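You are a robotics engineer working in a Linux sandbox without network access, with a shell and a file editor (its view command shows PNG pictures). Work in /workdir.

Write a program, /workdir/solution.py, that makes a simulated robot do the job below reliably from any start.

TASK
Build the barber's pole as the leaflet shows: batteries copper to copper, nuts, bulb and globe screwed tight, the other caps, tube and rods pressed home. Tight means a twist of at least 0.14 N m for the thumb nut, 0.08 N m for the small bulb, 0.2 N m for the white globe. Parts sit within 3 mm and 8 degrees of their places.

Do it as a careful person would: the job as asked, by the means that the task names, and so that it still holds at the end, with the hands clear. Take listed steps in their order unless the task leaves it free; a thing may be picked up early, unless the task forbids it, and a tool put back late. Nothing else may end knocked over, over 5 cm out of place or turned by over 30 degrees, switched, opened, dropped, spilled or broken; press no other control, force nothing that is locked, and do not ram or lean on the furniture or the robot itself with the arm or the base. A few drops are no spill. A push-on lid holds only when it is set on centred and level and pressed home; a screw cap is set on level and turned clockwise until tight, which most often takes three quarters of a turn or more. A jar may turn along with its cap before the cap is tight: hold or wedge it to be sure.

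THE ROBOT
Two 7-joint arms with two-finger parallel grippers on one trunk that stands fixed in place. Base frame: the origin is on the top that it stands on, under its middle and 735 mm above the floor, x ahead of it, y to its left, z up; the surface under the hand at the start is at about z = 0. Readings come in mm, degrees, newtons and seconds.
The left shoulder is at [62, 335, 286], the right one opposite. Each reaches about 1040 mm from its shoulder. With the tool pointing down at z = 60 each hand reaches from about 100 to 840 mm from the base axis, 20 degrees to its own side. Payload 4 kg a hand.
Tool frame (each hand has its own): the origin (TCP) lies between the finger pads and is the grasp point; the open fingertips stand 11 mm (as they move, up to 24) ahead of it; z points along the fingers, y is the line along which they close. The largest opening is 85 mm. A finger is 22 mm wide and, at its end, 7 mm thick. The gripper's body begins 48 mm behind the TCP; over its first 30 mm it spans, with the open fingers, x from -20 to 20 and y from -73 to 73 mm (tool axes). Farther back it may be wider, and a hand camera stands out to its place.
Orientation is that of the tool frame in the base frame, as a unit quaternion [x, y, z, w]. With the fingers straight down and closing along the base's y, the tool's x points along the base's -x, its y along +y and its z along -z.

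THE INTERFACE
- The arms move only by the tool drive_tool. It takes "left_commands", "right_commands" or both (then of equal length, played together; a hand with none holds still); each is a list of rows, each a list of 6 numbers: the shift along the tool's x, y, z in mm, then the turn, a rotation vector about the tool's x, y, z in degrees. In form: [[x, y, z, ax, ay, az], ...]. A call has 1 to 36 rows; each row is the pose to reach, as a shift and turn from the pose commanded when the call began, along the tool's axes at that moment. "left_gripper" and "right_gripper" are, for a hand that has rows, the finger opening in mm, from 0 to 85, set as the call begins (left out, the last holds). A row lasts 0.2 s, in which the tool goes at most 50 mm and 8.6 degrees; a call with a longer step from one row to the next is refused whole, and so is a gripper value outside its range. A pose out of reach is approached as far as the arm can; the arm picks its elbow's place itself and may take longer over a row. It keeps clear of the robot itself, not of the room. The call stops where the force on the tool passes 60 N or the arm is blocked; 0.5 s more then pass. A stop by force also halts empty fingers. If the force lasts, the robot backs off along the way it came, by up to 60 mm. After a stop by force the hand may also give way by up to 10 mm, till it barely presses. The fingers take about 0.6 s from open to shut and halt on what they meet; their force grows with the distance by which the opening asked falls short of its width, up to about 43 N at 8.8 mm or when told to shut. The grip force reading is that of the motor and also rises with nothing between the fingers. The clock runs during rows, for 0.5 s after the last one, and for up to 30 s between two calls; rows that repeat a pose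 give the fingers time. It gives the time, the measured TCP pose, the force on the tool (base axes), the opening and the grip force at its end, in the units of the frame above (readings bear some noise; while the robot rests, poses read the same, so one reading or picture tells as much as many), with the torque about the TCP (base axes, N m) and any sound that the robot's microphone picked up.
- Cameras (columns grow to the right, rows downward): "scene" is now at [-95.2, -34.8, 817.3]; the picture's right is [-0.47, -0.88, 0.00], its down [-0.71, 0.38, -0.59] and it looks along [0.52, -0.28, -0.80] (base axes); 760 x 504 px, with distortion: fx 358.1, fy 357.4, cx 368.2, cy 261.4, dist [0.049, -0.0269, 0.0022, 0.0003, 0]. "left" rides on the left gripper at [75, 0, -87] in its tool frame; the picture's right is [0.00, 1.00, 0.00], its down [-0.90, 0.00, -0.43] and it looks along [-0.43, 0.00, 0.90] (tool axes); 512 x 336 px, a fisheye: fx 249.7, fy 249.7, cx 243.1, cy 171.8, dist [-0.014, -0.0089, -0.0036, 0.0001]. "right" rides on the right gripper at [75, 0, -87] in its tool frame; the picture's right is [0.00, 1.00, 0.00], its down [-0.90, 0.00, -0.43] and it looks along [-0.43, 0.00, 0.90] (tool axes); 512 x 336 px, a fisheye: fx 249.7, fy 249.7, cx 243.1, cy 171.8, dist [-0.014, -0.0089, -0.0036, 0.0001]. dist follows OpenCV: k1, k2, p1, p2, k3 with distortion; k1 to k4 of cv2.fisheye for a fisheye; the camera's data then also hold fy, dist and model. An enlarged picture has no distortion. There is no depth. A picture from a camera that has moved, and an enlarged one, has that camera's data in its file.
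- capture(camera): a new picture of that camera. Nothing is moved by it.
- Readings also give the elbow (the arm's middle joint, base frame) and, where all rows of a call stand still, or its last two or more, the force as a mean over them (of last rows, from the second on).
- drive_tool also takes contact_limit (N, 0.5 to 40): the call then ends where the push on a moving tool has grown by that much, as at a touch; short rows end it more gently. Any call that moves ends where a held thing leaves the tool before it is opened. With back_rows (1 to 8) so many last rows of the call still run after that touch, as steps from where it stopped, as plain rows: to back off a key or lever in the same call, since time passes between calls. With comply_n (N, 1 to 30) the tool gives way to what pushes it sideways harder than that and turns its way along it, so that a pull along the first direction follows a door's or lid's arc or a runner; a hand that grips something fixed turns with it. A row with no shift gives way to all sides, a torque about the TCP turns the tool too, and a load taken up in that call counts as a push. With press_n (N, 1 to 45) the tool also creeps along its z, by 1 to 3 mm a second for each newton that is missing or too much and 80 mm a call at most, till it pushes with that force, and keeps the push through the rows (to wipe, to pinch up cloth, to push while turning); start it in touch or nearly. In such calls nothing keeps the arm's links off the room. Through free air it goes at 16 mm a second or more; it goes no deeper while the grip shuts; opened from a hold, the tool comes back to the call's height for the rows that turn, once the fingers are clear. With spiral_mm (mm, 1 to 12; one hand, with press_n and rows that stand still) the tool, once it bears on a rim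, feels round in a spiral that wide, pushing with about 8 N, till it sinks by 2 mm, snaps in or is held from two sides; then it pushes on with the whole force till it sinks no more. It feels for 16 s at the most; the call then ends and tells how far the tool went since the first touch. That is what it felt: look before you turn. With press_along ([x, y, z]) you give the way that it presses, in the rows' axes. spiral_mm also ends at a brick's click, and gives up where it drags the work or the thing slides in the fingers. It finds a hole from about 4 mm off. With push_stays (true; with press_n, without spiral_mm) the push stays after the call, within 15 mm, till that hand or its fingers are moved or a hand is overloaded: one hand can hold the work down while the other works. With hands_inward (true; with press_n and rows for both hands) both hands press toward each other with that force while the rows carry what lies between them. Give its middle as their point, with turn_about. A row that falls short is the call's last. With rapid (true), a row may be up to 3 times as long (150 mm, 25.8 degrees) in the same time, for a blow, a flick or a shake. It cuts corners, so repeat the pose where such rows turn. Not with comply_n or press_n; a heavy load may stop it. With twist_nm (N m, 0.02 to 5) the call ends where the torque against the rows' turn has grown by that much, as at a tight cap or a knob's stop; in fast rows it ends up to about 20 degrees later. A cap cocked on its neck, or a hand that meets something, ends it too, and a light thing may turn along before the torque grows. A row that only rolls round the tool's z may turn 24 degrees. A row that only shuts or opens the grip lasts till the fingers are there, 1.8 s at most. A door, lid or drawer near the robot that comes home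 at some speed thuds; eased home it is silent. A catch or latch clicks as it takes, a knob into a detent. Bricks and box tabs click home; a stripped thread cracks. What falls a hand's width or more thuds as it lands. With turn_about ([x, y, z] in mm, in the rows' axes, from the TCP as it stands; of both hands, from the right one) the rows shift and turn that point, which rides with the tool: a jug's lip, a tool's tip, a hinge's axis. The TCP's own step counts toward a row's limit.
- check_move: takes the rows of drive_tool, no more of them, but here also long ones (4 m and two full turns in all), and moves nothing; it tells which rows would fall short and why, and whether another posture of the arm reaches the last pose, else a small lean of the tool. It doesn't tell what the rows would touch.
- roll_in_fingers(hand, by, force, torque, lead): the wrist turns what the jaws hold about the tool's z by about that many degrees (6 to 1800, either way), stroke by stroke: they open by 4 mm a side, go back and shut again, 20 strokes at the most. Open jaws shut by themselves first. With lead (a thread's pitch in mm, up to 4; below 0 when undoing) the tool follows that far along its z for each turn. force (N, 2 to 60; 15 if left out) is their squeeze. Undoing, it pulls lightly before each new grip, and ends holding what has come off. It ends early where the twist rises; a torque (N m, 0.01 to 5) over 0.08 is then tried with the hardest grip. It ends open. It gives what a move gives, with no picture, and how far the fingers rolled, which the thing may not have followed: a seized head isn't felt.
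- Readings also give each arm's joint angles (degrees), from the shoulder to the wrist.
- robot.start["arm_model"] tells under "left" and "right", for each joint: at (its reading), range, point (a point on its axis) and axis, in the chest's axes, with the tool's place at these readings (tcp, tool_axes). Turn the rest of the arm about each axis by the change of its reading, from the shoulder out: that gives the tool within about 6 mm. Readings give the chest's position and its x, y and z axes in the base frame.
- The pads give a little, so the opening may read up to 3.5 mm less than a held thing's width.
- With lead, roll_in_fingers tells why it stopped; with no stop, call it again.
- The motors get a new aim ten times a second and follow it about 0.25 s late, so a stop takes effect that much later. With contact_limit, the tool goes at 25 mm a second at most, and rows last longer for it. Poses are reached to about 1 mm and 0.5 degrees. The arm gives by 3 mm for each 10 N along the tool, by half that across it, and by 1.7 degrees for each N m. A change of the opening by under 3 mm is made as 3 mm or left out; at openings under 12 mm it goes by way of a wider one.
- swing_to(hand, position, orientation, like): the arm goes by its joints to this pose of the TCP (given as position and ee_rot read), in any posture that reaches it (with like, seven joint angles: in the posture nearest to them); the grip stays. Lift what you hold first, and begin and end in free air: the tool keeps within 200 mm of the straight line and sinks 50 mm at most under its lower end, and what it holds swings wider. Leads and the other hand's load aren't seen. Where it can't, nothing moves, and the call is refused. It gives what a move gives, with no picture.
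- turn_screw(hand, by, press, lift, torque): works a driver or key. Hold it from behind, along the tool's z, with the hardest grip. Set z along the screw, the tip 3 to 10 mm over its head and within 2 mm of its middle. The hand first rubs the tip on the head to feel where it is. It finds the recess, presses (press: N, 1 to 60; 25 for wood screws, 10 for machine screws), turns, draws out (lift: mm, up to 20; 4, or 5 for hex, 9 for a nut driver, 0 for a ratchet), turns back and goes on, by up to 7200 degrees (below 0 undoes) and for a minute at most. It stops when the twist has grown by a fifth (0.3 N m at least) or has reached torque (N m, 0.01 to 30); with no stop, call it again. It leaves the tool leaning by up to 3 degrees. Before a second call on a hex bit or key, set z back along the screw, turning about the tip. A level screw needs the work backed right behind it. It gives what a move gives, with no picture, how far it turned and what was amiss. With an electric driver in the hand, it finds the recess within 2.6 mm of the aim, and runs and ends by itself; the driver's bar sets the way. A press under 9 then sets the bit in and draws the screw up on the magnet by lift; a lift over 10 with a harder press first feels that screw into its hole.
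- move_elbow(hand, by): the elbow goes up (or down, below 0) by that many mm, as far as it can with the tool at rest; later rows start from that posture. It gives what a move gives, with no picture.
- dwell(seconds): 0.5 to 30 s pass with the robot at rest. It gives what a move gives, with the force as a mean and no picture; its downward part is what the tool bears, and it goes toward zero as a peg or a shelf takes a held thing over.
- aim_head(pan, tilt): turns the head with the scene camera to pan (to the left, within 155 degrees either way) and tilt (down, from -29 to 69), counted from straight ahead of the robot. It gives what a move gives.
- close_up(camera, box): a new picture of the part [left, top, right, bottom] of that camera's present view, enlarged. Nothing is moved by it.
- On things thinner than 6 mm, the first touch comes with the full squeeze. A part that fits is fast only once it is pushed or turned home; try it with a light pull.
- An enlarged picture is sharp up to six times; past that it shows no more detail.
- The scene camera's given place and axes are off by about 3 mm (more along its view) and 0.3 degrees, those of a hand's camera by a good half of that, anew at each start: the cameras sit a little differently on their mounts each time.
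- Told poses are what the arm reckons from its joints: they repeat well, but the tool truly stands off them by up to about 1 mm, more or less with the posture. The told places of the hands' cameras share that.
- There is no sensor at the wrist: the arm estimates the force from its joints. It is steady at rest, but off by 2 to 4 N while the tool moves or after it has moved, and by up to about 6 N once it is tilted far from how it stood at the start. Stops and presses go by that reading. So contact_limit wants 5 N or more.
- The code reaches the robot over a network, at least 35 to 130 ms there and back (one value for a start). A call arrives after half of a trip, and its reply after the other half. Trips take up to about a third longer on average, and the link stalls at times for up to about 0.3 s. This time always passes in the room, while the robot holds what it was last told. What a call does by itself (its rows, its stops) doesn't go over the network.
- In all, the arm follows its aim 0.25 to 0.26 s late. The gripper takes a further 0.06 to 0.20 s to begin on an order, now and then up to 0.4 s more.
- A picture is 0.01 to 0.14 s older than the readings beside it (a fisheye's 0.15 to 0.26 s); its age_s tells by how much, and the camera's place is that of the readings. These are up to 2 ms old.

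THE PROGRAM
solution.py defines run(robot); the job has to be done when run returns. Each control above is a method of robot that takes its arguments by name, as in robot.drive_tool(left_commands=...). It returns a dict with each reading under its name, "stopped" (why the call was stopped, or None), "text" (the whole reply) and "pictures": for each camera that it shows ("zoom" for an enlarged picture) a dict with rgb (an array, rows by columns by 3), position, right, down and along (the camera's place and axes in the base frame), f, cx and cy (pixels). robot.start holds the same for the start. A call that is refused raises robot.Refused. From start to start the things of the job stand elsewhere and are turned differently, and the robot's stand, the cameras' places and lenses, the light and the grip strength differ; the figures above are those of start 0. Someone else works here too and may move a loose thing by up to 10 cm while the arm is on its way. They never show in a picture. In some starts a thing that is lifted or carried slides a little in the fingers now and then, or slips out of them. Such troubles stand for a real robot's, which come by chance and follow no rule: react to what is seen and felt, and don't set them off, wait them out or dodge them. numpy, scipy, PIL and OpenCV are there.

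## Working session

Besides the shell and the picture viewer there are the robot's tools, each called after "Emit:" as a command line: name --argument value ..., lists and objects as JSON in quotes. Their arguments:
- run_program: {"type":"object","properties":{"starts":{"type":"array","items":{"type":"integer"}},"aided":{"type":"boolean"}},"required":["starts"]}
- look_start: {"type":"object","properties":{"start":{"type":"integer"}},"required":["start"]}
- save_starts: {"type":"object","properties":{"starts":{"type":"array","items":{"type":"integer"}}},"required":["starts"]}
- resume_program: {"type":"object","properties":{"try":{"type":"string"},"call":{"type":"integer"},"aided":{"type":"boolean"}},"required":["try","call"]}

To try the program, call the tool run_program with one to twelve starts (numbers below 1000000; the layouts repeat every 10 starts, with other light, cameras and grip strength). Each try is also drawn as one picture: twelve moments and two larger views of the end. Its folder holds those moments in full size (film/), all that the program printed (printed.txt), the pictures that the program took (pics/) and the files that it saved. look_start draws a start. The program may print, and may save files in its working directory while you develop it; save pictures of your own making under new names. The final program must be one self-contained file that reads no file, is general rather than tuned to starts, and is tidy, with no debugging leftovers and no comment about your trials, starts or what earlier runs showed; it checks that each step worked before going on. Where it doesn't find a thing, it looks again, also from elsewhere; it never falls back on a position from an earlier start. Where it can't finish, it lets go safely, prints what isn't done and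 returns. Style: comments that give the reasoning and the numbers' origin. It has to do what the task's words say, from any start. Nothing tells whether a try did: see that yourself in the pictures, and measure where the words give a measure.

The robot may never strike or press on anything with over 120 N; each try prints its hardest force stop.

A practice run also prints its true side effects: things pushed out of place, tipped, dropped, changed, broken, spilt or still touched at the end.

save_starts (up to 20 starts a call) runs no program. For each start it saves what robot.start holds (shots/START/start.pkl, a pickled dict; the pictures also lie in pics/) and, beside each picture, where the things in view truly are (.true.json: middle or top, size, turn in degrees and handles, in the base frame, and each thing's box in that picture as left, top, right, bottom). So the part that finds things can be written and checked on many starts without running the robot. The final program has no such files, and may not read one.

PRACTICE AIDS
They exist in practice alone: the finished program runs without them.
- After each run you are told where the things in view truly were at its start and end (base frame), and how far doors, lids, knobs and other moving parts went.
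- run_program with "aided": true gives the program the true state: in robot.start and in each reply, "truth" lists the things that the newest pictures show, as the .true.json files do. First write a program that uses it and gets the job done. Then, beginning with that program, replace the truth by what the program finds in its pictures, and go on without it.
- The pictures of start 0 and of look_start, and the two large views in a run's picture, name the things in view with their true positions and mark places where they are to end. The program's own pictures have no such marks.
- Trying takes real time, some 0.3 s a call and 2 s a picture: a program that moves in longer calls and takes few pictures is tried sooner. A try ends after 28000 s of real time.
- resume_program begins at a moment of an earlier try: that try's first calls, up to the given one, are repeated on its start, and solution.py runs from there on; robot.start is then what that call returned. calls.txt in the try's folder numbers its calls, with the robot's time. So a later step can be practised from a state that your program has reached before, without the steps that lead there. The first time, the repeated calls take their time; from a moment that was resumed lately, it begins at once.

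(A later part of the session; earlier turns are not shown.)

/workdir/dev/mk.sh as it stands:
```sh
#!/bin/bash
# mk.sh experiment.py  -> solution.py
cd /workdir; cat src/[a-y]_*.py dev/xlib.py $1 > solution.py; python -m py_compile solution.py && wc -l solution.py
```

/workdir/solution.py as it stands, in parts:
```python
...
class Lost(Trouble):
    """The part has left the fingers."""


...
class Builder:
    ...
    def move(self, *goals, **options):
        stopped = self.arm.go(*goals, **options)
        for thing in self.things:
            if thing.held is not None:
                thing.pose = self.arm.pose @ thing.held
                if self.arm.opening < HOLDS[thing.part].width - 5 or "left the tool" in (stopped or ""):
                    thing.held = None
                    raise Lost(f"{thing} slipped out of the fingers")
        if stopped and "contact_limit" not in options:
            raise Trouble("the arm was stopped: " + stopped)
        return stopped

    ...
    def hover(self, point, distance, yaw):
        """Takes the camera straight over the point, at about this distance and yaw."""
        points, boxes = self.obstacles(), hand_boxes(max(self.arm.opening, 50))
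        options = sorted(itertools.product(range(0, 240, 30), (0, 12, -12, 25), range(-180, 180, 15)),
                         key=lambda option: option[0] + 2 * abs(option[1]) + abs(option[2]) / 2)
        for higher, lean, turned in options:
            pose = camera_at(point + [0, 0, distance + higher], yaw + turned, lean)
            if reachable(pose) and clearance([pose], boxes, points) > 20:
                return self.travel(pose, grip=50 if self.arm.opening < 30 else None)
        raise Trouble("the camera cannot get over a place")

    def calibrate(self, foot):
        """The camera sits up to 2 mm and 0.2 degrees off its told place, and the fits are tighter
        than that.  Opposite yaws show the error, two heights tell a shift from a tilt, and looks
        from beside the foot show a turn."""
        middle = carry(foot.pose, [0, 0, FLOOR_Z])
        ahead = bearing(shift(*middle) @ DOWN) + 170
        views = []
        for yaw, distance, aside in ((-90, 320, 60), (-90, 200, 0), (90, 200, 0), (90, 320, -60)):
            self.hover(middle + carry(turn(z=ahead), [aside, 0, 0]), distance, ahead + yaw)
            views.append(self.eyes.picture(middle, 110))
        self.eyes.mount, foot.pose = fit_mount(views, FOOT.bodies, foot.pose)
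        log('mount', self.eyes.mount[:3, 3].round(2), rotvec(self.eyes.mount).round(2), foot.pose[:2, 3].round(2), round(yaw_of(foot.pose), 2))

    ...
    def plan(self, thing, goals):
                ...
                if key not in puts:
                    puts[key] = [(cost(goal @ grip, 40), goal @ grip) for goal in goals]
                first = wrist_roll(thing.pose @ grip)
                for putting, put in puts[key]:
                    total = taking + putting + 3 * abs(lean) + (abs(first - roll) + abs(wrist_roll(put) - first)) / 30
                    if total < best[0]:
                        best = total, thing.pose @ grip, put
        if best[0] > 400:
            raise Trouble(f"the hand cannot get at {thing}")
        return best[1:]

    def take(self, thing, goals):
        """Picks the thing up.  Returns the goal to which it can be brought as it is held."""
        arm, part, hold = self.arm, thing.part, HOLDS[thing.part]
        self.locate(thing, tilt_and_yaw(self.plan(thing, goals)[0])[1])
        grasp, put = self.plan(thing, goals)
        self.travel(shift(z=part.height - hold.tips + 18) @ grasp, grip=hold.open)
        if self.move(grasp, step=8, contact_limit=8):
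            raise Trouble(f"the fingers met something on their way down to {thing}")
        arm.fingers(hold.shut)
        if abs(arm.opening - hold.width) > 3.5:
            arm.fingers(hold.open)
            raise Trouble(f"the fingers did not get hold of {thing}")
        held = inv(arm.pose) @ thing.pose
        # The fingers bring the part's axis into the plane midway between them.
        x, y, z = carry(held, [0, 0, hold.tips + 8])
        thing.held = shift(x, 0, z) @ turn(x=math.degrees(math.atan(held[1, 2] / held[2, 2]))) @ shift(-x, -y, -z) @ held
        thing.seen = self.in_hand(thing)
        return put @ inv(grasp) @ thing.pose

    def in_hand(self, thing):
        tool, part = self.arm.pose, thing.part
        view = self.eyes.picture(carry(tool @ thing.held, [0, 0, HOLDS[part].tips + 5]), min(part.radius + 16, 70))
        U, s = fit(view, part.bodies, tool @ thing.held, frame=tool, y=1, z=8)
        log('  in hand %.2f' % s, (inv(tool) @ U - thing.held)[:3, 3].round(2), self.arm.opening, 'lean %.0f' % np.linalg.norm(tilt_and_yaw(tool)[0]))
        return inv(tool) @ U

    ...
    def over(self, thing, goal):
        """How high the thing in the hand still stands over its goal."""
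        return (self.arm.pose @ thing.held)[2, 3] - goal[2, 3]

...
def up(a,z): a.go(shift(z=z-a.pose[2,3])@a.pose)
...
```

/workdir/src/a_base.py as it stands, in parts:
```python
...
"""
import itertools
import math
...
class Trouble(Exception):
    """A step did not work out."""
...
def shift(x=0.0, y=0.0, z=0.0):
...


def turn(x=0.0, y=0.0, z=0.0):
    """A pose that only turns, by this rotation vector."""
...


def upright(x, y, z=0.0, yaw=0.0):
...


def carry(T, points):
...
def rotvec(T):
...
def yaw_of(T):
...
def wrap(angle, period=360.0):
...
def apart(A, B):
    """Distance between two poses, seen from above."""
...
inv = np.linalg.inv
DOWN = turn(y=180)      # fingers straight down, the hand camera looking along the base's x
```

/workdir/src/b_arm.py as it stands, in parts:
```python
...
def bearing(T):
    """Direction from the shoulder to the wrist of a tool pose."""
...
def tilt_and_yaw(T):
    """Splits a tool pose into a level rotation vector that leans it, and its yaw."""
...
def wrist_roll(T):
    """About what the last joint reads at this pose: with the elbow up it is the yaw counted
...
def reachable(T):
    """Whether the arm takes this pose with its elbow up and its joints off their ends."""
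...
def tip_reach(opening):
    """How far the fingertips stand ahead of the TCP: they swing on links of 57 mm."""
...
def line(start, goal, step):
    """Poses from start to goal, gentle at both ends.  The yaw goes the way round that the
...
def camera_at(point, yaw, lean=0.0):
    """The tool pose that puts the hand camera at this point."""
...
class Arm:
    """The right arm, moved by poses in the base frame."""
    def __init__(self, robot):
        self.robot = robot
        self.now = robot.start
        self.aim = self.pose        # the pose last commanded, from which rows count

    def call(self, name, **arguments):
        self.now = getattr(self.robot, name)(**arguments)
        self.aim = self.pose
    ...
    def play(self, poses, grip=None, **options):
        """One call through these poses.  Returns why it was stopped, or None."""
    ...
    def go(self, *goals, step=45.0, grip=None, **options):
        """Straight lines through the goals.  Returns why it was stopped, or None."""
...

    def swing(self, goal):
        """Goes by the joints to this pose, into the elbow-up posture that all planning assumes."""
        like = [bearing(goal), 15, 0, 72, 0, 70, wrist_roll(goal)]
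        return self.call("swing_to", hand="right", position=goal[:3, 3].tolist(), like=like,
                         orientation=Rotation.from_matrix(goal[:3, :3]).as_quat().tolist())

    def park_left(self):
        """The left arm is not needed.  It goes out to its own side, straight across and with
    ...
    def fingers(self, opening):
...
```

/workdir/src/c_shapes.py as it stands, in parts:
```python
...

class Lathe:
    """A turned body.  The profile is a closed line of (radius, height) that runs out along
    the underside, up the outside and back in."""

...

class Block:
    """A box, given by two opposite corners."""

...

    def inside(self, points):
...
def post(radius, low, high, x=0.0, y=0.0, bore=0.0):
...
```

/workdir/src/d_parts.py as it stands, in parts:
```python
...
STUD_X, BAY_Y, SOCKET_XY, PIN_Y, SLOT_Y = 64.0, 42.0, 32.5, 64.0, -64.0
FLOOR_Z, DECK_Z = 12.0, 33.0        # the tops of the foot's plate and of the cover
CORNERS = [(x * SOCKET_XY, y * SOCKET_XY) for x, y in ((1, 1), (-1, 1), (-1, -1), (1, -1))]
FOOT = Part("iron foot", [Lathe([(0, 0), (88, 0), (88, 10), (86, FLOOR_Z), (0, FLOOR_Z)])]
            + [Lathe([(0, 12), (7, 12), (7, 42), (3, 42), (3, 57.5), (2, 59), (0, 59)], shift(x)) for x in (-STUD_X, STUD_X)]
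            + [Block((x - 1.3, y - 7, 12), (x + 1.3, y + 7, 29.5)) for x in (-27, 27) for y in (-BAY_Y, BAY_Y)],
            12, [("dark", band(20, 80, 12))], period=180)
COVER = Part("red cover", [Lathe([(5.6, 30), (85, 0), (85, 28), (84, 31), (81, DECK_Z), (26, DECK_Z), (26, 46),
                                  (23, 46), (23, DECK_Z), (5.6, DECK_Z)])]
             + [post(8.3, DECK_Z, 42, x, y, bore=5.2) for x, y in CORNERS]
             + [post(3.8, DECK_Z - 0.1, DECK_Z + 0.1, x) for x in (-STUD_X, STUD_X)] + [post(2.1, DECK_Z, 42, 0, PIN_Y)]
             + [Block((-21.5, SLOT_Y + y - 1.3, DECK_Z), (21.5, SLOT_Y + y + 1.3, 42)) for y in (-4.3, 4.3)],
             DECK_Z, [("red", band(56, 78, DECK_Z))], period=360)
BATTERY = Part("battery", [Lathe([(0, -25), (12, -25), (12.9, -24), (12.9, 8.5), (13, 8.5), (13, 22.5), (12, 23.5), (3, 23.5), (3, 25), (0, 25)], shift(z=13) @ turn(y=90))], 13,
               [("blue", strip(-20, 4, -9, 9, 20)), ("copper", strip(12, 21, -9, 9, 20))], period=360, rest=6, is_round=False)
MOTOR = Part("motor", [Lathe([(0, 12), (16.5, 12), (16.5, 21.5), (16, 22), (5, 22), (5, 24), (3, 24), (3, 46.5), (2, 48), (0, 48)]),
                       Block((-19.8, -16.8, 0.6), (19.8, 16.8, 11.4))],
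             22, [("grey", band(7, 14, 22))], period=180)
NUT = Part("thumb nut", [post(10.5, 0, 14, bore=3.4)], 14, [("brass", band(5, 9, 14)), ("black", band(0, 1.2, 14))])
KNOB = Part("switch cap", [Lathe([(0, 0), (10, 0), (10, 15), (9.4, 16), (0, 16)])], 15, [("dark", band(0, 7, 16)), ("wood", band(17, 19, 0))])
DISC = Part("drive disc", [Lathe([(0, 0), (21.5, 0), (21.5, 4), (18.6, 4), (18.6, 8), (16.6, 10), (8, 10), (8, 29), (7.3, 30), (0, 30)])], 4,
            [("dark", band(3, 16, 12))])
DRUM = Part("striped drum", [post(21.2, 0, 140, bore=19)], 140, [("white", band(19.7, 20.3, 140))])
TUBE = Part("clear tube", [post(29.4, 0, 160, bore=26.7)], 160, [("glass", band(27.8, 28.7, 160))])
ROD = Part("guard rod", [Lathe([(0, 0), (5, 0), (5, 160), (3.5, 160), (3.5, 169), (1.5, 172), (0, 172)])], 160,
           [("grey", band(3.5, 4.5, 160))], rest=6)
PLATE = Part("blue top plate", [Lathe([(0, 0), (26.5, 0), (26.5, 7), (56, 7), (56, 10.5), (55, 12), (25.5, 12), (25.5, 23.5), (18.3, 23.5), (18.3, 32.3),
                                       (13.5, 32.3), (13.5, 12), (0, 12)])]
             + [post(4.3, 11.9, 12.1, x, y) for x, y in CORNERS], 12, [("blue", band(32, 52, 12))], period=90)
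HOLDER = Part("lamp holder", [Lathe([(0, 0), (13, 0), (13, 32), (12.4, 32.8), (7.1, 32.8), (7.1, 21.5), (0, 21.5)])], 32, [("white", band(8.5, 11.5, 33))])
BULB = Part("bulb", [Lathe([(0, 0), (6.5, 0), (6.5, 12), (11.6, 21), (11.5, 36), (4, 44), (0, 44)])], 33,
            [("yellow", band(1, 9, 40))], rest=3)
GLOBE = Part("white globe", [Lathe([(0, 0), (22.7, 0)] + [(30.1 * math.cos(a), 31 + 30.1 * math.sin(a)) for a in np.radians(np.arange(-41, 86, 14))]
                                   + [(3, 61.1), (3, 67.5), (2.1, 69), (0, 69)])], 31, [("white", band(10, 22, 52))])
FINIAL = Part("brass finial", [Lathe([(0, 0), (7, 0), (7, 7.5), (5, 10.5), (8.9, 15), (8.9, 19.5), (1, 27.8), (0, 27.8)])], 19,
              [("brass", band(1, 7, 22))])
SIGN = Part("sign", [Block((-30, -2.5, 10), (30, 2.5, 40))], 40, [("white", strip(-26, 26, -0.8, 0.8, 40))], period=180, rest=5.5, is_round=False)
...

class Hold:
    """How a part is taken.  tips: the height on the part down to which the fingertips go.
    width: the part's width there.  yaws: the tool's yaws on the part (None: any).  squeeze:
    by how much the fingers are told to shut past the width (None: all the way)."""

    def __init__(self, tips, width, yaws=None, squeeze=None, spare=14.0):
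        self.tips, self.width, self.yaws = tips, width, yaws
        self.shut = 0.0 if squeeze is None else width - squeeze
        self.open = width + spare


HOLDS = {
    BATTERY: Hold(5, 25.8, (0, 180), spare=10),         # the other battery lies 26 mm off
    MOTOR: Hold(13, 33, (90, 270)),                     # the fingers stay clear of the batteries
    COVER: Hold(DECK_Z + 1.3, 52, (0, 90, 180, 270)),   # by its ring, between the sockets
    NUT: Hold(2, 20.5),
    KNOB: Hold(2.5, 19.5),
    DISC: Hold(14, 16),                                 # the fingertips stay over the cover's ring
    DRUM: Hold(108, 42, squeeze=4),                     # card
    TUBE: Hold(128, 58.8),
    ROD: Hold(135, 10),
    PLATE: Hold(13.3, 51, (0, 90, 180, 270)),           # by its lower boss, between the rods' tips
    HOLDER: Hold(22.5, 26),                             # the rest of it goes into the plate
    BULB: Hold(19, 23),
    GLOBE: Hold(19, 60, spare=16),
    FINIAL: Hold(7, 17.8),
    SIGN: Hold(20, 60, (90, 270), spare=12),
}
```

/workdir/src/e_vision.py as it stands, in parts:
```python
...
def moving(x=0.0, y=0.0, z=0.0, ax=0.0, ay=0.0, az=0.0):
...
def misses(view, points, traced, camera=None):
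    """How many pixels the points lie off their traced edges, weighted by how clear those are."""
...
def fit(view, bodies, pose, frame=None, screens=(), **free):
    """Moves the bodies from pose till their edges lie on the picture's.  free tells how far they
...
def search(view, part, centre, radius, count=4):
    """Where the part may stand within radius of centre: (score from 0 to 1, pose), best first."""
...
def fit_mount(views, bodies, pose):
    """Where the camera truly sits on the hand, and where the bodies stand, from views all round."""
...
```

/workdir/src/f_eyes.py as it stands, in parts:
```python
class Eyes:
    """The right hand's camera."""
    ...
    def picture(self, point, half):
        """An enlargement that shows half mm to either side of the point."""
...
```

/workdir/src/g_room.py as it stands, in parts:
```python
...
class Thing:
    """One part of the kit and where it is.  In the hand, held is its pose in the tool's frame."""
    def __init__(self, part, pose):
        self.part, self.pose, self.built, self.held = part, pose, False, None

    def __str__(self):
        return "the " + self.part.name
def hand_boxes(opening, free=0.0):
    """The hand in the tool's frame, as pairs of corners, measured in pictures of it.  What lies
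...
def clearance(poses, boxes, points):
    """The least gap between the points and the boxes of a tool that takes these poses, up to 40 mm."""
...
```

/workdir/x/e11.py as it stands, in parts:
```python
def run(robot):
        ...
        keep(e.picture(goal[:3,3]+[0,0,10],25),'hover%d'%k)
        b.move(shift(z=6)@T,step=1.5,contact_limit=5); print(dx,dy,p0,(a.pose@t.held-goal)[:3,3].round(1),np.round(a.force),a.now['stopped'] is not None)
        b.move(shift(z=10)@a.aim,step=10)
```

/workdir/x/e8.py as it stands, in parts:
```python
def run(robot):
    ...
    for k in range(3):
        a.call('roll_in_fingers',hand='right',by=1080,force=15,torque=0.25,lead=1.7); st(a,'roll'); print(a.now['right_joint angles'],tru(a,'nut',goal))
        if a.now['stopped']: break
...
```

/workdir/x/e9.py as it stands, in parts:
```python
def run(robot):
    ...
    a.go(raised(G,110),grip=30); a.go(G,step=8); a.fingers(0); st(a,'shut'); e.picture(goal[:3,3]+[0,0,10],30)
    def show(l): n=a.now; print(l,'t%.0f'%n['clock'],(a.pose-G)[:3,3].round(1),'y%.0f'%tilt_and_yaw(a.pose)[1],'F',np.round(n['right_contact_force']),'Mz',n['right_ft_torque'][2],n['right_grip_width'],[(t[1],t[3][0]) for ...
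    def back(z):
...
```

View /workdir/pics/m.png

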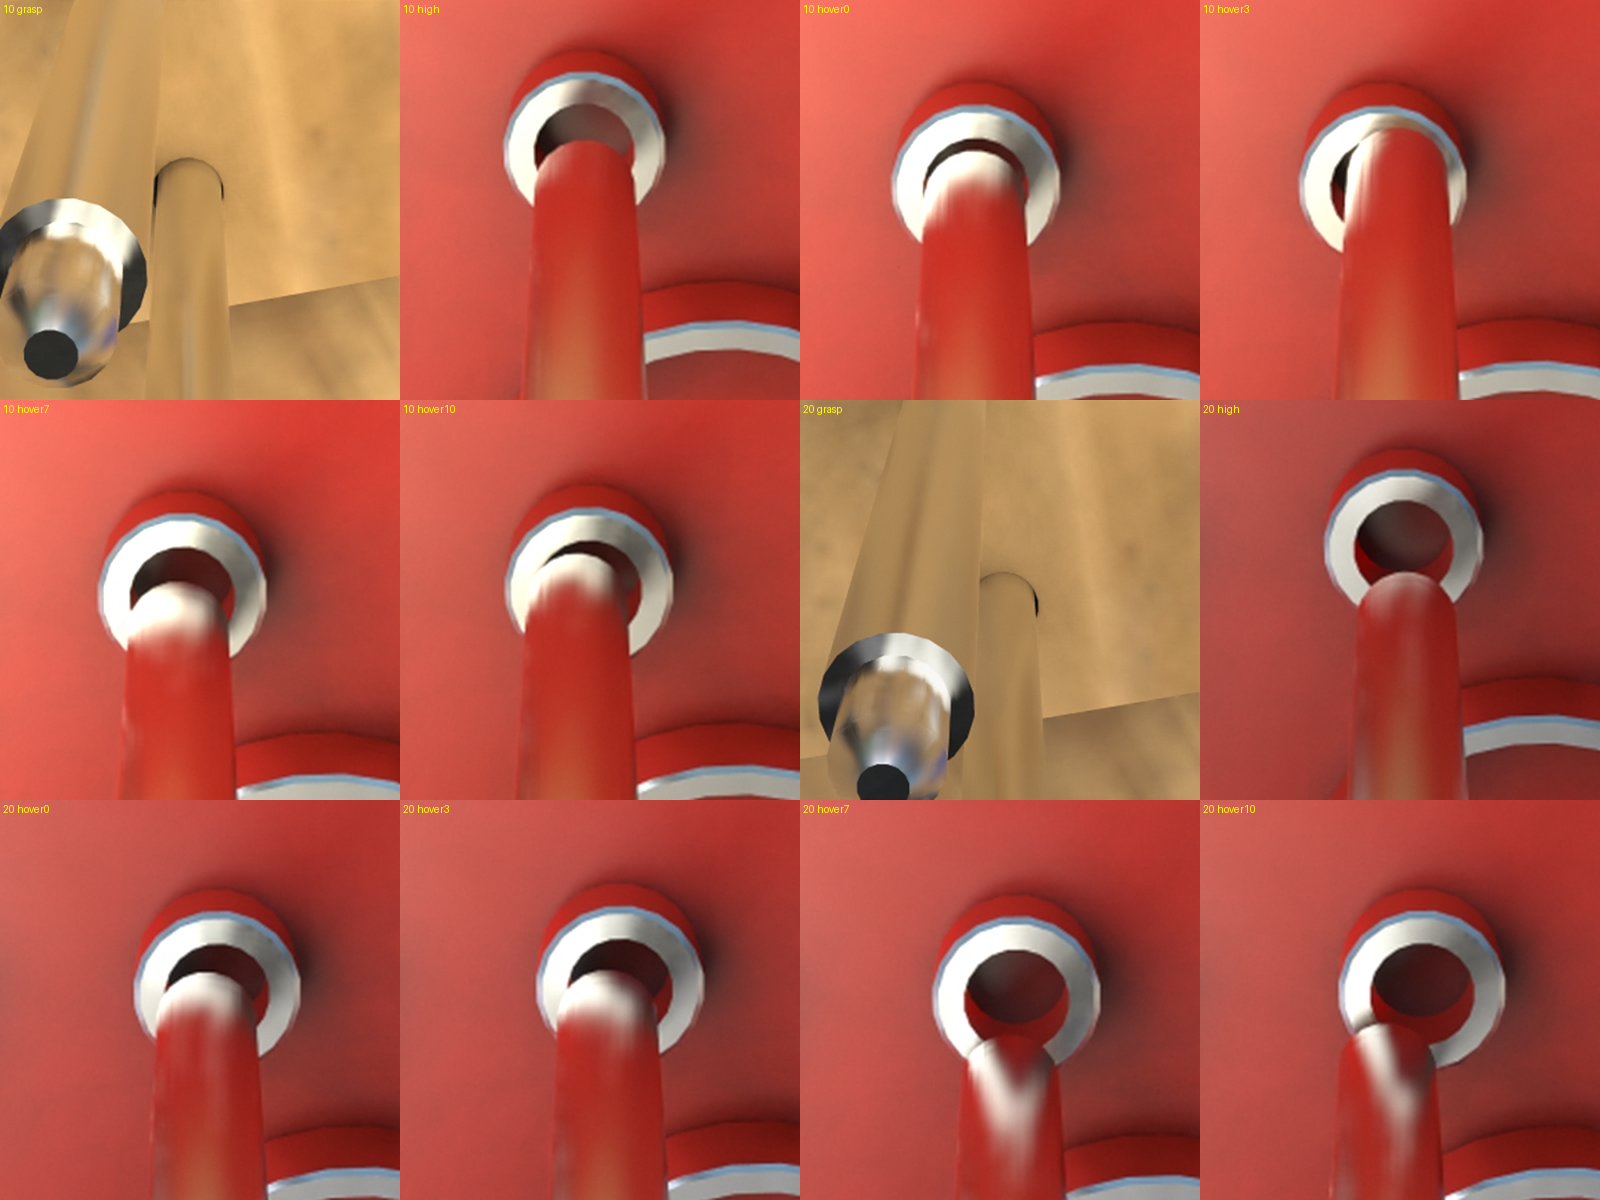

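```bash
cd /workdir && python - <<'E'
p='src/d_parts.py'; s=open(p).read()
s=s.replace("FLOOR_Z, DECK_Z = 12.0, 33.0 ","FLOOR_Z, DECK_Z = 12.0, 32.7 ")
i=s.index("\n\n\nclass Hold:")
s=s[:i]+'''

class Hold:
    """How a part is taken.  tips: the height on the part down to which the fingertips go.
    width: the part's width there.  yaws: the tool's yaws on the part (None: any).  squeeze:
    by how much the fingers are told to shut past the width (None: all the way).  draw: how
    deep it stands in its wooden holder.  aside: how far from the middle of the pads it lies."""

    def __init__(self, tips, width, yaws=None, squeeze=None, spare=14.0, draw=0.0, aside=0.0):
        self.tips, self.width, self.yaws, self.draw, self.aside = tips, width, yaws, draw, aside
        self.shut = 0.0 if squeeze is None else width - squeeze
        self.open = width + spare


HOLDS = {
    BATTERY: Hold(5, 25.8, (0, 180), spare=10),         # the other battery lies 26 mm off
    MOTOR: Hold(13, 33, (90, 270)),                     # the fingers stay clear of the batteries
    COVER: Hold(DECK_Z + 2, 52, (0, 90, 180, 270)),     # by its ring, between the sockets
    NUT: Hold(2.5, 20.5),
    KNOB: Hold(3, 19.5),
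    DISC: Hold(14, 16),                                 # the fingertips stay over the cover's ring
    DRUM: Hold(108, 42, squeeze=4),                     # card
    TUBE: Hold(128, 58.8),
    ROD: Hold(133, 10, spare=10, draw=28, aside=-4),    # aside, as the fingers pass close by the tube
    PLATE: Hold(14, 51, (0, 90, 180, 270)),             # by its lower boss, between the rods' tips
    HOLDER: Hold(23, 26),                               # the rest of it goes into the plate
    BULB: Hold(19, 23, draw=12),
    GLOBE: Hold(19, 60, spare=16),
    FINIAL: Hold(7, 17.8),
    SIGN: Hold(20, 60, (90, 270), spare=12, draw=12),
}


class Seat:
    """Where a part goes: at place on its support.  rim: how high over its place it stands if it
    misses.  clear: how high it has to be brought in.  snaps: it is a push fit.  thread: its
    pitch, the turns that it takes, and the twist in N m to which it is tightened.  marks: what
    the place is found by, if not by the support's own shape."""

    def __init__(self, part, support, place, rim, clear=0.0, snaps=False, thread=None, marks=None):
        self.part, self.support, self.place, self.snaps, self.thread = part, support, place, snaps, thread
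        self.rim, self.clear, self.marks = rim, max(rim, clear), marks or support.bodies
        self.rests = thread[0] * thread[1] if thread else 1.0 if snaps else 0.0     # as first set on


CAGE = [post(29.4, DECK_Z + 150, DECK_Z + 160, bore=26.7)] + [
    Lathe(ROD.bodies[0].profile, shift(x, y, DECK_Z)) for x, y in CORNERS]

# The leaflet's steps.  The bay at +y has its copper contact at +x, and so has a battery its copper end.
SEATS = [
    *(Seat(BATTERY, FOOT, turn(z=yaw) @ shift(0, BAY_Y, FLOOR_Z), 18) for yaw in (180, 0)),
    Seat(MOTOR, FOOT, shift(z=FLOOR_Z), 7),
    Seat(COVER, FOOT, shift(z=13.3), 17, clear=47),
    *(Seat(NUT, FOOT, shift(x, 0, 46), 13, thread=(1.0, 6.05, 0.2)) for x in (-STUD_X, STUD_X)),
    Seat(KNOB, COVER, shift(0, PIN_Y, DECK_Z), 10, snaps=True),
    Seat(DISC, MOTOR, shift(z=39), 9, snaps=True),
    Seat(DRUM, DISC, shift(z=4), 6, clear=26),
    Seat(TUBE, COVER, shift(z=DECK_Z), 14, clear=150, snaps=True),
    *(Seat(ROD, COVER, shift(x, y, DECK_Z), 10, snaps=True) for x, y in CORNERS),
    Seat(PLATE, COVER, shift(z=DECK_Z + 153), 12, clear=19, snaps=True, marks=CAGE),
    Seat(HOLDER, PLATE, shift(z=12), 21, snaps=True),
    Seat(BULB, HOLDER, shift(z=21.5), 12, thread=(2.0, 2.0, 0.15)),
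    Seat(GLOBE, PLATE, shift(z=23.5), 9, clear=55, thread=(2.0, 2.0, 0.3)),
    Seat(FINIAL, GLOBE, shift(z=61), 8, snaps=True),
    Seat(SIGN, COVER, shift(0, SLOT_Y, DECK_Z), 10, snaps=True),
]
'''
open(p,'w').write(s)

p='src/b_arm.py'; s=open(p).read()
s=s.replace("""        self.aim = self.pose        # the pose last commanded, from which rows count
""","""        self.aim = self.pose        # the pose last commanded, from which rows count
        self.heard = ""
""").replace("""        self.aim = self.pose
        return self.now["stopped"]
""","""        self.aim = self.pose
        self.heard += " " + str(self.now.get("heard", ""))
        return self.now["stopped"]
""")
s=s.replace("""    def swing(self, goal):""","""    def roll(self, angle, sink=0.0, **options):
        \"\"\"Turns about the tool's axis, clockwise as seen from above, and sinks meanwhile.\"\"\"
        shares = np.linspace(0, 1, math.ceil(abs(angle) / 23) + 1)[1:]
        return self.call("drive_tool", right_commands=[[0, 0, s * sink, 0, 0, s * angle] for s in shares], **options)

    def swing(self, goal):""")
open(p,'w').write(s)
E
cat > src/h_build.py <<'E'


# ----------------------------------------------------------------------------- building

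class Lost(Trouble):
    """The part has left the fingers."""


def backed(pose, z):
    """The tool drawn back along its own axis till it is at least this high."""
    return pose @ shift(z=max(z - pose[2, 3], 0) / pose[2, 2])


def nearest(pose, part, yaw):
    """Of the poses in which the part looks as it does in this one, that nearest to the yaw."""
    return pose @ turn(z=yaw - yaw_of(pose) - wrap(yaw - yaw_of(pose), part.period)) if part.period else pose


class Builder:
    def __init__(self, robot):
        self.arm = Arm(robot)
        self.eyes = Eyes(self.arm)
        self.things = []

    def built(self, part=None):
        return [thing for thing in self.things if thing.built and part in (None, thing.part)]

    @property
    def carried(self):
        return next((thing for thing in self.things if thing.held is not None), None)

    # ---- moving about

    def obstacles(self, *but):
        return np.vstack([carry(thing.pose, thing.part.cloud) for thing in self.things
                          if thing.held is None and thing not in but])

    def after(self, stopped):
        """Keeps track of what is carried."""
        thing = self.carried
        if thing:
            thing.pose = self.arm.pose @ thing.held
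            if self.arm.opening < HOLDS[thing.part].width - 5 or "left the tool" in (stopped or ""):
                thing.held = None
                raise Lost(f"{thing} slipped out of the fingers")
        return stopped

    def move(self, *goals, **options):
        stopped = self.after(self.arm.go(*goals, **options))
        if stopped and "contact_limit" not in options:
            raise Trouble("the arm was stopped: " + stopped)
        return stopped

    def boxes(self, opening):
        """The hand and what it carries."""
        boxes = hand_boxes(opening)
        if self.carried:
            cloud = carry(self.carried.held, self.carried.part.cloud)
            boxes.append((cloud.min(axis=0), cloud.max(axis=0)))
        return boxes

    def travel(self, goal, grip=None):
        """Back, across and in, as low as leaves 16 mm to everything: what falls then has no far way."""
        start, points = self.arm.aim, self.obstacles()
        boxes = self.boxes(self.arm.opening) + (hand_boxes(grip) if grip else [])
        enough = min(16, clearance([goal], boxes, points) - 0.5)
        for z in min(start[2, 3], goal[2, 3]) + np.arange(0, 450, 12):
            way = backed(start, z), backed(goal, z)
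            if clearance(line(*way, 12), boxes, points) >= enough:
                break
        if way[0][2, 3] > start[2, 3] and grip:
            self.move(way[0])
        self.move(*way, goal, grip=grip)

    # ---- looking

    def hover(self, point, distance, yaw):
        """Takes the camera straight over the point, at about this distance and yaw."""
        grip = 50 if self.arm.opening < 30 and not self.carried else None       # shut fingers block the view
        points, boxes = self.obstacles(), self.boxes(grip or self.arm.opening)
        options = sorted(itertools.product(range(0, 240, 30), (0, 12, -12, 25), range(-180, 180, 15)),
                         key=lambda option: option[0] + 2 * abs(option[1]) + abs(option[2]) / 2)
        for higher, lean, turned in options:
            pose = camera_at(point + [0, 0, distance + higher], yaw + turned, lean)
            if reachable(pose) and clearance([pose], boxes, points) > 20:
                return self.travel(pose, grip=grip)
        raise Trouble("the camera cannot get over a place")

    def look_down(self, point, distance, half, yaw):
        self.hover(point, distance, yaw)
        return self.eyes.picture(point, half)

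    def screens(self, frame, *but):
        """The bodies of what is built, in the given frame.  The tube hides nothing."""
        return [body.moved(inv(frame) @ thing.pose) for thing in self.things
                if (thing.built or thing.held is not None) and thing.part is not TUBE and thing not in but
                for body in thing.part.bodies]

    def calibrate(self, foot):
        """The camera sits up to 2 mm and 0.2 degrees off its told place, and the fits are tighter
        than that.  Opposite yaws show the error, two heights tell a shift from a tilt, and looks
        from beside the foot show a turn."""
        middle = carry(foot.pose, [0, 0, FLOOR_Z])
        ahead = bearing(shift(*middle) @ DOWN) + 170
        views = []
        for yaw, distance, aside in ((-90, 320, 60), (-90, 200, 0), (90, 200, 0), (90, 320, -60)):
            self.hover(middle + carry(turn(z=ahead), [aside, 0, 0]), distance, ahead + yaw)
            views.append(self.eyes.picture(middle, 110))
        self.eyes.mount, foot.pose = fit_mount(views, FOOT.bodies, foot.pose)
        log('mount', self.eyes.mount[:3, 3].round(2), rotvec(self.eyes.mount).round(2), foot.pose[:2, 3].round(2), round(yaw_of(foot.pose), 2))

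    def locate(self, thing, yaw):
        part = thing.part
        view = self.look_down(thing.pose[:3, 3] * [1, 1, 0] + [0, 0, part.level], 175 + part.radius, part.radius + 22, yaw)
        found = search(view, part, thing.pose[:2, 3], 18)
        log(' locate', [(round(s, 2), T[:2, 3].round(1).tolist(), round(yaw_of(T), 1)) for s, T in found[:2]])
        if not found or found[0][0] < 0.25:
            raise Trouble(f"{thing} is not where it was")
        thing.pose = found[0][1]

    def sight(self, seat, yaw):
        """Measures the seat from straight above, as each step may nudge the work.  Returns its pose."""
        support = self.built(seat.support)[0]
        point = carry(support.pose @ seat.place, [0, 0, seat.rim])
        self.hover(point, 190, yaw)
        radius = {FOOT: 88, COVER: 85, MOTOR: 10}.get(seat.support, seat.support.radius) if seat.marks is not CAGE else 52
        view = self.eyes.picture(np.r_[support.pose[:2, 3], point[2]], radius + 12)
        free = dict(x=4, y=4, az=3) if seat.support.period and seat.support is not MOTOR else dict(x=4, y=4)
        screens = [] if seat.marks is CAGE else self.screens(support.pose, support)
        pose, score = fit(view, seat.marks, support.pose, screens=screens, **free)
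        log(' sight %.2f' % score, (pose - support.pose)[:2, 3].round(1), '%.1f' % wrap(yaw_of(pose) - yaw_of(support.pose)))
        if score < 0.2:
            raise Trouble(f"{support} is not where it was")
        change = pose @ inv(support.pose)
        for thing in self.built():
            thing.pose = change @ thing.pose
        return pose @ seat.place

    # ---- taking

    def plan(self, thing, goal):
        """The best pair of tool poses: one that takes the thing, and one that has it at the goal."""
        part, hold = thing.part, HOLDS[thing.part]
        points, boxes = self.obstacles(thing), hand_boxes(hold.open, hold.width) + hand_boxes(hold.width, hold.width)
        anyway = range(0, 360, 10)
        goals = [goal @ turn(z=yaw) for yaw in anyway] if part.period == 0 else [goal]
        roll, best = wrist_roll(self.arm.aim), (math.inf, None, None)

        def cost(pose, rise):
            if not (reachable(pose) and reachable(shift(z=rise) @ pose)):
                return math.inf
            lowest = min(carry(pose, [[x, 0, tip_reach(hold.width)] for x in (-11, 11)])[:, 2])
            gap = clearance([pose], boxes, points[points[:, 2] > lowest - 1])
            return 100 / (gap + 0.1) ** 2 + 150 / (gap + 5) + (wrist_roll(pose) / 90) ** 2

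        def blind(pose):        # the camera has to see a rod's lower end, so it stays outside the tube
            return part is ROD and pose[:2, 0] @ (goal - self.built(COVER)[0].pose)[:2, 3] < 0

        for lean in (0, 8, -8, 16, -16, 24, -24):
            if best[0] < 3 * abs(lean):
                break
            # Leaning lowers one corner of the fingertips, which are 22 mm wide.
            tips = shift(z=hold.tips + 11 * abs(math.sin(math.radians(lean))))
            tool = DOWN @ turn(y=lean) @ shift(x=-hold.aside, z=-tip_reach(hold.width))
            puts = None
            for grip in (tips @ turn(z=yaw) @ tool for yaw in hold.yaws or anyway):
                if puts is None or part.period:
                    puts = [(cost(at @ grip, 40), at @ grip) for at in goals if not blind(at @ grip)]
                taking, first = cost(thing.pose @ grip, 100), wrist_roll(thing.pose @ grip)
                for putting, put in puts:
                    total = taking + putting + 3 * abs(lean) + (abs(first - roll) + abs(wrist_roll(put) - first)) / 30
                    if total < best[0]:
                        best = total, thing.pose @ grip, put
        if best[0] > 400:
            raise Trouble(f"the hand cannot get at {thing}")
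        return best[1:]

    def take(self, thing, goal):
        """Picks the thing up.  Returns the goal, turned as suits the grip if the part is round."""
        arm, part, hold = self.arm, thing.part, HOLDS[thing.part]
        yaw = yaw_of(thing.pose)
        self.locate(thing, tilt_and_yaw(self.plan(thing, goal)[0])[1])
        thing.pose = nearest(thing.pose, part, yaw)
        grasp, put = self.plan(thing, goal)
        self.travel(backed(grasp, grasp[2, 3] + part.height - hold.tips + 18), grip=hold.open)
        if self.move(grasp, step=8, contact_limit=8) and arm.pose[2, 3] > grasp[2, 3] + 2.5:
            raise Trouble(f"the fingers met something on their way down to {thing}")
        if abs(arm.fingers(hold.shut) - hold.width) > 3.5:
            raise Trouble(f"the fingers did not get hold of {thing}")
        held = inv(arm.pose) @ thing.pose
        # The fingers bring the part's axis into the plane midway between them.
        x, y, z = carry(held, [0, 0, hold.tips + 8])
        thing.held = shift(x, 0, z) @ turn(x=math.degrees(math.atan(held[1, 2] / held[2, 2]))) @ shift(-x, -y, -z) @ held
        goal = put @ inv(grasp) @ thing.pose
        thing.seen = self.in_hand(thing, thing.held, 2.5)
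        self.move(shift(z=hold.draw + 15) @ arm.aim, step=20)
        return goal

    def in_hand(self, thing, guess, reach):
        """The thing's pose in the tool's frame, as the camera has it."""
        tool, part = self.arm.pose, thing.part
        view = self.eyes.picture(carry(tool @ guess, [0, 0, HOLDS[part].tips + 8]), min(part.radius + 16, 70))
        pose, score = fit(view, part.bodies, tool @ guess, frame=tool, y=1, z=reach)
        V, t = fit(view, part.bodies, pose, frame=tool @ shift(z=15), x=3, y=0.5, z=4, ay=5)
        D = inv(tool) @ V @ inv(thing.held)
        log(' in hand %.2f' % score, (inv(tool) @ pose - thing.held)[1:3, 3].round(1), '%.2f' % t, (carry(D, [0, 0, 15]) - [0, 0, 15]).round(1), rotvec(D)[1].round(1), 'w', self.arm.opening, 'lean %.0f roll %.0f' % (np.linalg.norm(tilt_and_yaw(tool)[0]), wrist_roll(tool)))
        return inv(tool) @ pose

    def mind_slide(self, thing):
        """Compares the thing in the hand with how it looked when taken, which cancels the errors
        of shape and camera."""
        seen = self.in_hand(thing, thing.seen, 9)
        slid = (seen - thing.seen)[2, 3]
        if abs(slid) > 1.2:
            thing.held, thing.seen = shift(z=slid) @ thing.held, seen

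    # ---- putting

    def over(self, thing, goal):
        """How high the thing in the hand still stands over its goal."""
        return (self.arm.pose @ thing.held)[2, 3] - goal[2, 3]

    def steer(self, rod, seat, goal):
        """A rod pivots in the fingers, and half a degree puts its end beside the socket.  From
        14 mm up, its end shows well against the socket's dark bore.  Returns the socket's pose."""
        arm, grip = self.arm, HOLDS[ROD].tips + 12
        for _ in range(4):
            tool = arm.pose
            view = self.eyes.picture(carry(goal, [0, 0, seat.rim]), 25)
            pose = tool @ rod.held
            goal, clear = fit(view, [post(8.3, 0, 9.5, bore=5.2)], goal, x=4, y=4,
                              screens=[post(5.8, 0, 160).moved(inv(goal) @ pose)])
            # The near edge of the bore looks like the rod's end: search short of it first.
            tries = [fit(view, [post(5, 0, 6)], tool @ shift(x=x) @ rod.held, frame=tool, screens=[post(5.8, 5, 160)], x=reach, y=3)
                     for x, reach in ((-2.5, 5.5), (6, 3))]
            end, score = tries[0] if tries[0][1] > 0.4 else max(tries, key=lambda entry: entry[1])
            x, y, _ = (inv(pose) @ end)[:3, 3]
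            log(' steer %.2f %.2f' % (clear, score), (inv(tool) @ end - rod.held)[:2, 3].round(1), (end - goal)[:2, 3].round(1))
            if min(clear, score) < 0.25:
                raise Trouble("the rod's end or its socket does not show")
            rod.held = rod.held @ shift(z=grip) @ turn(math.degrees(y / grip), math.degrees(-x / grip)) @ shift(z=-grip)
            arm.aim = tool
            if apart(end, goal) < 2 and math.hypot(x, y) < 1.5:
                break
            self.move(shift(z=seat.rim + 14) @ goal @ inv(rod.held))
        return goal

    def press(self, force, rows=6, **options):
        return self.after(self.arm.play([self.arm.aim] * rows, press_n=force,
                                        press_along=(-self.arm.aim[2, :3]).tolist(), **options))

    def set_on(self, thing, seat, goal):
        """Brings the thing over its goal and lowers it till it bears there.  Returns the goal."""
        arm = self.arm
        self.travel(shift(z=seat.clear + 14) @ goal @ inv(thing.held))
        for _ in range(6 if thing.part is ROD else 3):
            self.mind_slide(thing)
            if thing.part is ROD:
                goal = self.steer(thing, seat, goal)
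            tool = goal @ inv(thing.held)
            if seat.clear > seat.rim:
                self.move(shift(z=seat.clear + 5) @ tool, shift(z=seat.rim + 5) @ tool, step=5, contact_limit=8)
            else:
                self.move(shift(z=seat.rim + 5) @ tool)
            self.move(shift(z=seat.rests - 2.5) @ tool, step=2, contact_limit=6)
            rep(arm, thing.held, goal, 'touch')
            if self.over(thing, goal) > seat.rests + 2.5 and thing.part is not ROD:
                self.press(12, rows=3, spiral_mm=4)
                rep(arm, thing.held, goal, 'spiral')
            if self.over(thing, goal) < seat.rests + 2.5:
                return goal
            self.move(shift(z=seat.clear + 14) @ tool, step=15)
        raise Trouble(f"{thing} does not go into its place")

    def push_home(self, thing, goal):
        """Push fits take up to 24 N, and the force reads up to 6 N off."""
        for force in (16, 24, 32):
            if "snap" not in self.arm.heard:
                self.press(force)
                rep(self.arm, thing.held, goal, 'press%d' % force)

    def let_go(self, thing):
        thing.pose, thing.held = self.arm.pose @ thing.held, None
        self.arm.fingers(HOLDS[thing.part].width + 9)

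    def screw(self, thing, seat):
        """Turns the thing down stroke by stroke, from where it rests on its thread."""
        arm, hold = self.arm, HOLDS[thing.part]
        pitch, turns, twist = seat.thread
        x, y, z = thing.pose[:3, 3]
        tool = shift(x, y, z + hold.tips) @ DOWN @ shift(z=-tip_reach(hold.width))
        start = tool @ turn(z=wrist_roll(tool) - 120)
        for stroke in range(math.ceil(turns * 1.5 + 0.6)):
            arm.roll(wrist_roll(arm.pose) - 120)
            self.move(shift(z=-pitch * min(stroke / 1.5, turns)) @ start)
            arm.fingers(hold.shut)
            stopped = arm.roll(240, pitch / 1.5, twist_nm=0.3)
            rep(arm, inv(tool) @ thing.pose, thing.pose, 'turn Mz %.2f' % arm.now['right_ft_torque'][2])
            arm.fingers(hold.width + 9)
            if stopped:
                break
        arm.roll(wrist_roll(arm.pose) - 60)
        for _ in range(2):
            stopped = arm.call("roll_in_fingers", hand="right", by=150, force=15, torque=twist, lead=pitch)
            rep(arm, inv(tool) @ thing.pose, thing.pose, 'roll')
            if stopped:
                break

    def inspect(self, thing, goal):
        """Draws back, and looks whether the thing sits at its goal."""
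        arm, part = self.arm, thing.part
        self.move(backed(arm.aim, goal[2, 3] + part.height + 45))
        view = self.eyes.picture(carry(goal, [0, 0, max(part.height - 20, part.height / 2)]), part.radius + 20)
        pose, score = fit(view, part.bodies, goal, frame=arm.pose, screens=self.screens(goal, thing), y=2, z=9)
        log(' inspect %.2f' % score, (pose - goal)[:3, 3].round(1), tru(arm, rep.name, goal))

    def mount(self, thing, seat):
        support = self.built(seat.support)[0]
        rough = nearest(support.pose @ seat.place, thing.part, thing.laid)
        goal = nearest(self.sight(seat, tilt_and_yaw(self.plan(thing, rough)[1])[1]), thing.part, thing.laid)
        goal = self.take(thing, goal)
        self.arm.heard = ""
        goal = self.set_on(thing, seat, goal)
        if seat.snaps:
            self.push_home(thing, goal)
        self.let_go(thing)
        if seat.thread:
            self.screw(thing, seat)
        thing.pose = goal
        self.inspect(thing, goal)
        thing.built = True
E
python - <<'E'
p='/workdir/src/c_shapes.py'; s=open(p).read()
s=s.replace('''class Lathe:
''','''class Body:
    def moved(self, by):
        body = copy.copy(self)
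        body.at, body.middle = by @ self.at, carry(by, self.middle)
        return body


class Lathe(Body):
''').replace("class Block:","class Block(Body):")
open(p,'w').write(s)
p='/workdir/src/a_base.py'; s=open(p).read()
s=s.replace("import itertools","import copy\nimport itertools"); open(p,'w').write(s)
p='/workdir/src/g_room.py'; s=open(p).read()
s=s.replace("part, pose, False, None\n","part, pose, False, None\n        self.laid = yaw_of(pose)\n"); open(p,'w').write(s)
E
cat > dev/xlib.py <<'E'


import pickle, json, time
class Counted:
    def __init__(s, robot): s._r=robot; s.n=0; s.start=robot.start; s.Refused=robot.Refused
    def __getattr__(s, k):
        f=getattr(s._r,k)
        def g(**kw):
            r=f(**kw); s.n+=1; return r
        return g
def keep(v,name):
    pickle.dump(dict(position=v.told[:3,3], right=v.told[:3,0], down=v.told[:3,1], along=v.told[:3,2], f=v.focal, cx=v.centre[0], cy=v.centre[1], rgb=v.rgb),open(name+'.pkl','wb'))
LOG=open('log.txt','w')
def log(*a): print(*a,file=LOG,flush=True)
def tru(a,name,near=None):
    ts=[t for t in a.now.get('truth',[]) if name in t['name']]
    if near is not None: ts=sorted(ts,key=lambda t:np.hypot(t['centre'][0]-near[0,3],t['centre'][1]-near[1,3]))[:1]
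    return ' '.join('T(%d %d z%d y%d t%d)'%(*t['centre'][:2],t['foot_top_z'][0],t['yaw'],t['tilt']) for t in ts)
def snd(a): return [l for l in a.now['text'].split('\n') if not l.startswith(('left_','right_','chest','head','clock','right joints','left joints'))]
NAMES={KNOB:'switch cap',DISC:'disc',DRUM:'drum',TUBE:'tube',ROD:'rod',PLATE:'crown',HOLDER:'holder',BULB:'bulb',GLOBE:'globe',FINIAL:'finial',SIGN:'sign',NUT:'nut',COVER:'cover',MOTOR:'motor',BATTERY:'battery'}
def rep(a,held,goal,label):
    n=a.now; s=' | '.join(s.replace('the right tool went since the first touch','went').replace('(right hand)','')[:64] for s in snd(a) if 'changed by as much' not in s)
    log(' ',label,'#%d'%a.robot.n,(a.pose@held-goal)[:3,3].round(1),'F%.0f'%n['right_contact_force'][2],tru(a,rep.name,goal),s)
rep.name='zz'
START0=[(BATTERY,655,-575,149),(BATTERY,681,-532,149),(MOTOR,655,-218,118),(COVER,574,-419,144),(NUT,643,-295,0),(NUT,695,-330,0),(KNOB,290,153,0),(DISC,753,-406,0),(DRUM,286,-301,0),(TUBE,218,-218,0),
 (ROD,197,-62,0),(ROD,179,-26,0),(ROD,162,10,0),(ROD,145,46,0),(PLATE,389,-68,138),(HOLDER,539,-96,0),(BULB,443,42,0),(GLOBE,305,45,0),(FINIAL,347,97,0),(SIGN,225,88,123)]
def builder(robot,done=0,mount=None,foot=(446,-245,137)):
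    robot=Counted(robot)
    if 'right' not in robot.start.get('pictures',{}):
        robot.start['pictures']={'right':dict(cx=243.1,cy=171.8,f=249.7,rgb=np.zeros((336,512,3)))}
    b=Builder(robot); a=b.arm; F=upright(foot[0],foot[1],0,foot[2])
    b.things=[Thing(p,upright(x,y,p.rest,w)) for p,x,y,w in START0]+[Thing(FOOT,F)]; b.things[-1].built=True
    for k in range(done): b.things[k].pose=b.built(SEATS[k].support)[0].pose@SEATS[k].place; b.things[k].built=True
    if mount is None:
        a.park_left(); a.go(backed(a.aim,400)); a.swing(camera_at(np.array([446,-245,500.]),120)); b.calibrate(b.things[-1])
    else: b.eyes.mount=moving(*mount)
    return b
def steps(b,ks):
    a=b.arm
    for k in ks:
        t=b.things[k]; rep.name=NAMES[t.part]
        for n in range(3):
            log('==',k,t,'#%d t%.0f'%(a.robot.n,a.now['clock']))
            try: b.mount(t,SEATS[k]); break
            except Lost as x:
                a.now=a.robot.capture(camera='right')|{k:v for k,v in a.now.items() if k not in('truth','pictures')}
                log('LOST',x,t.pose[:3,3].round(),tru(a,rep.name,t.pose)); print('lost',t); t.pose=upright(*t.pose[:2,3],t.part.rest,yaw_of(t.pose)); a.fingers(HOLDS[t.part].open+10)
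E
cat > x/e12.py <<'E'
def run(robot):
    b=builder(robot)
    try: steps(b,range(20))
    except Trouble as x: print('trouble',x); log('TROUBLE',x)
E
dev/mk.sh x/e12.py
```

```text
1191 solution.py
```

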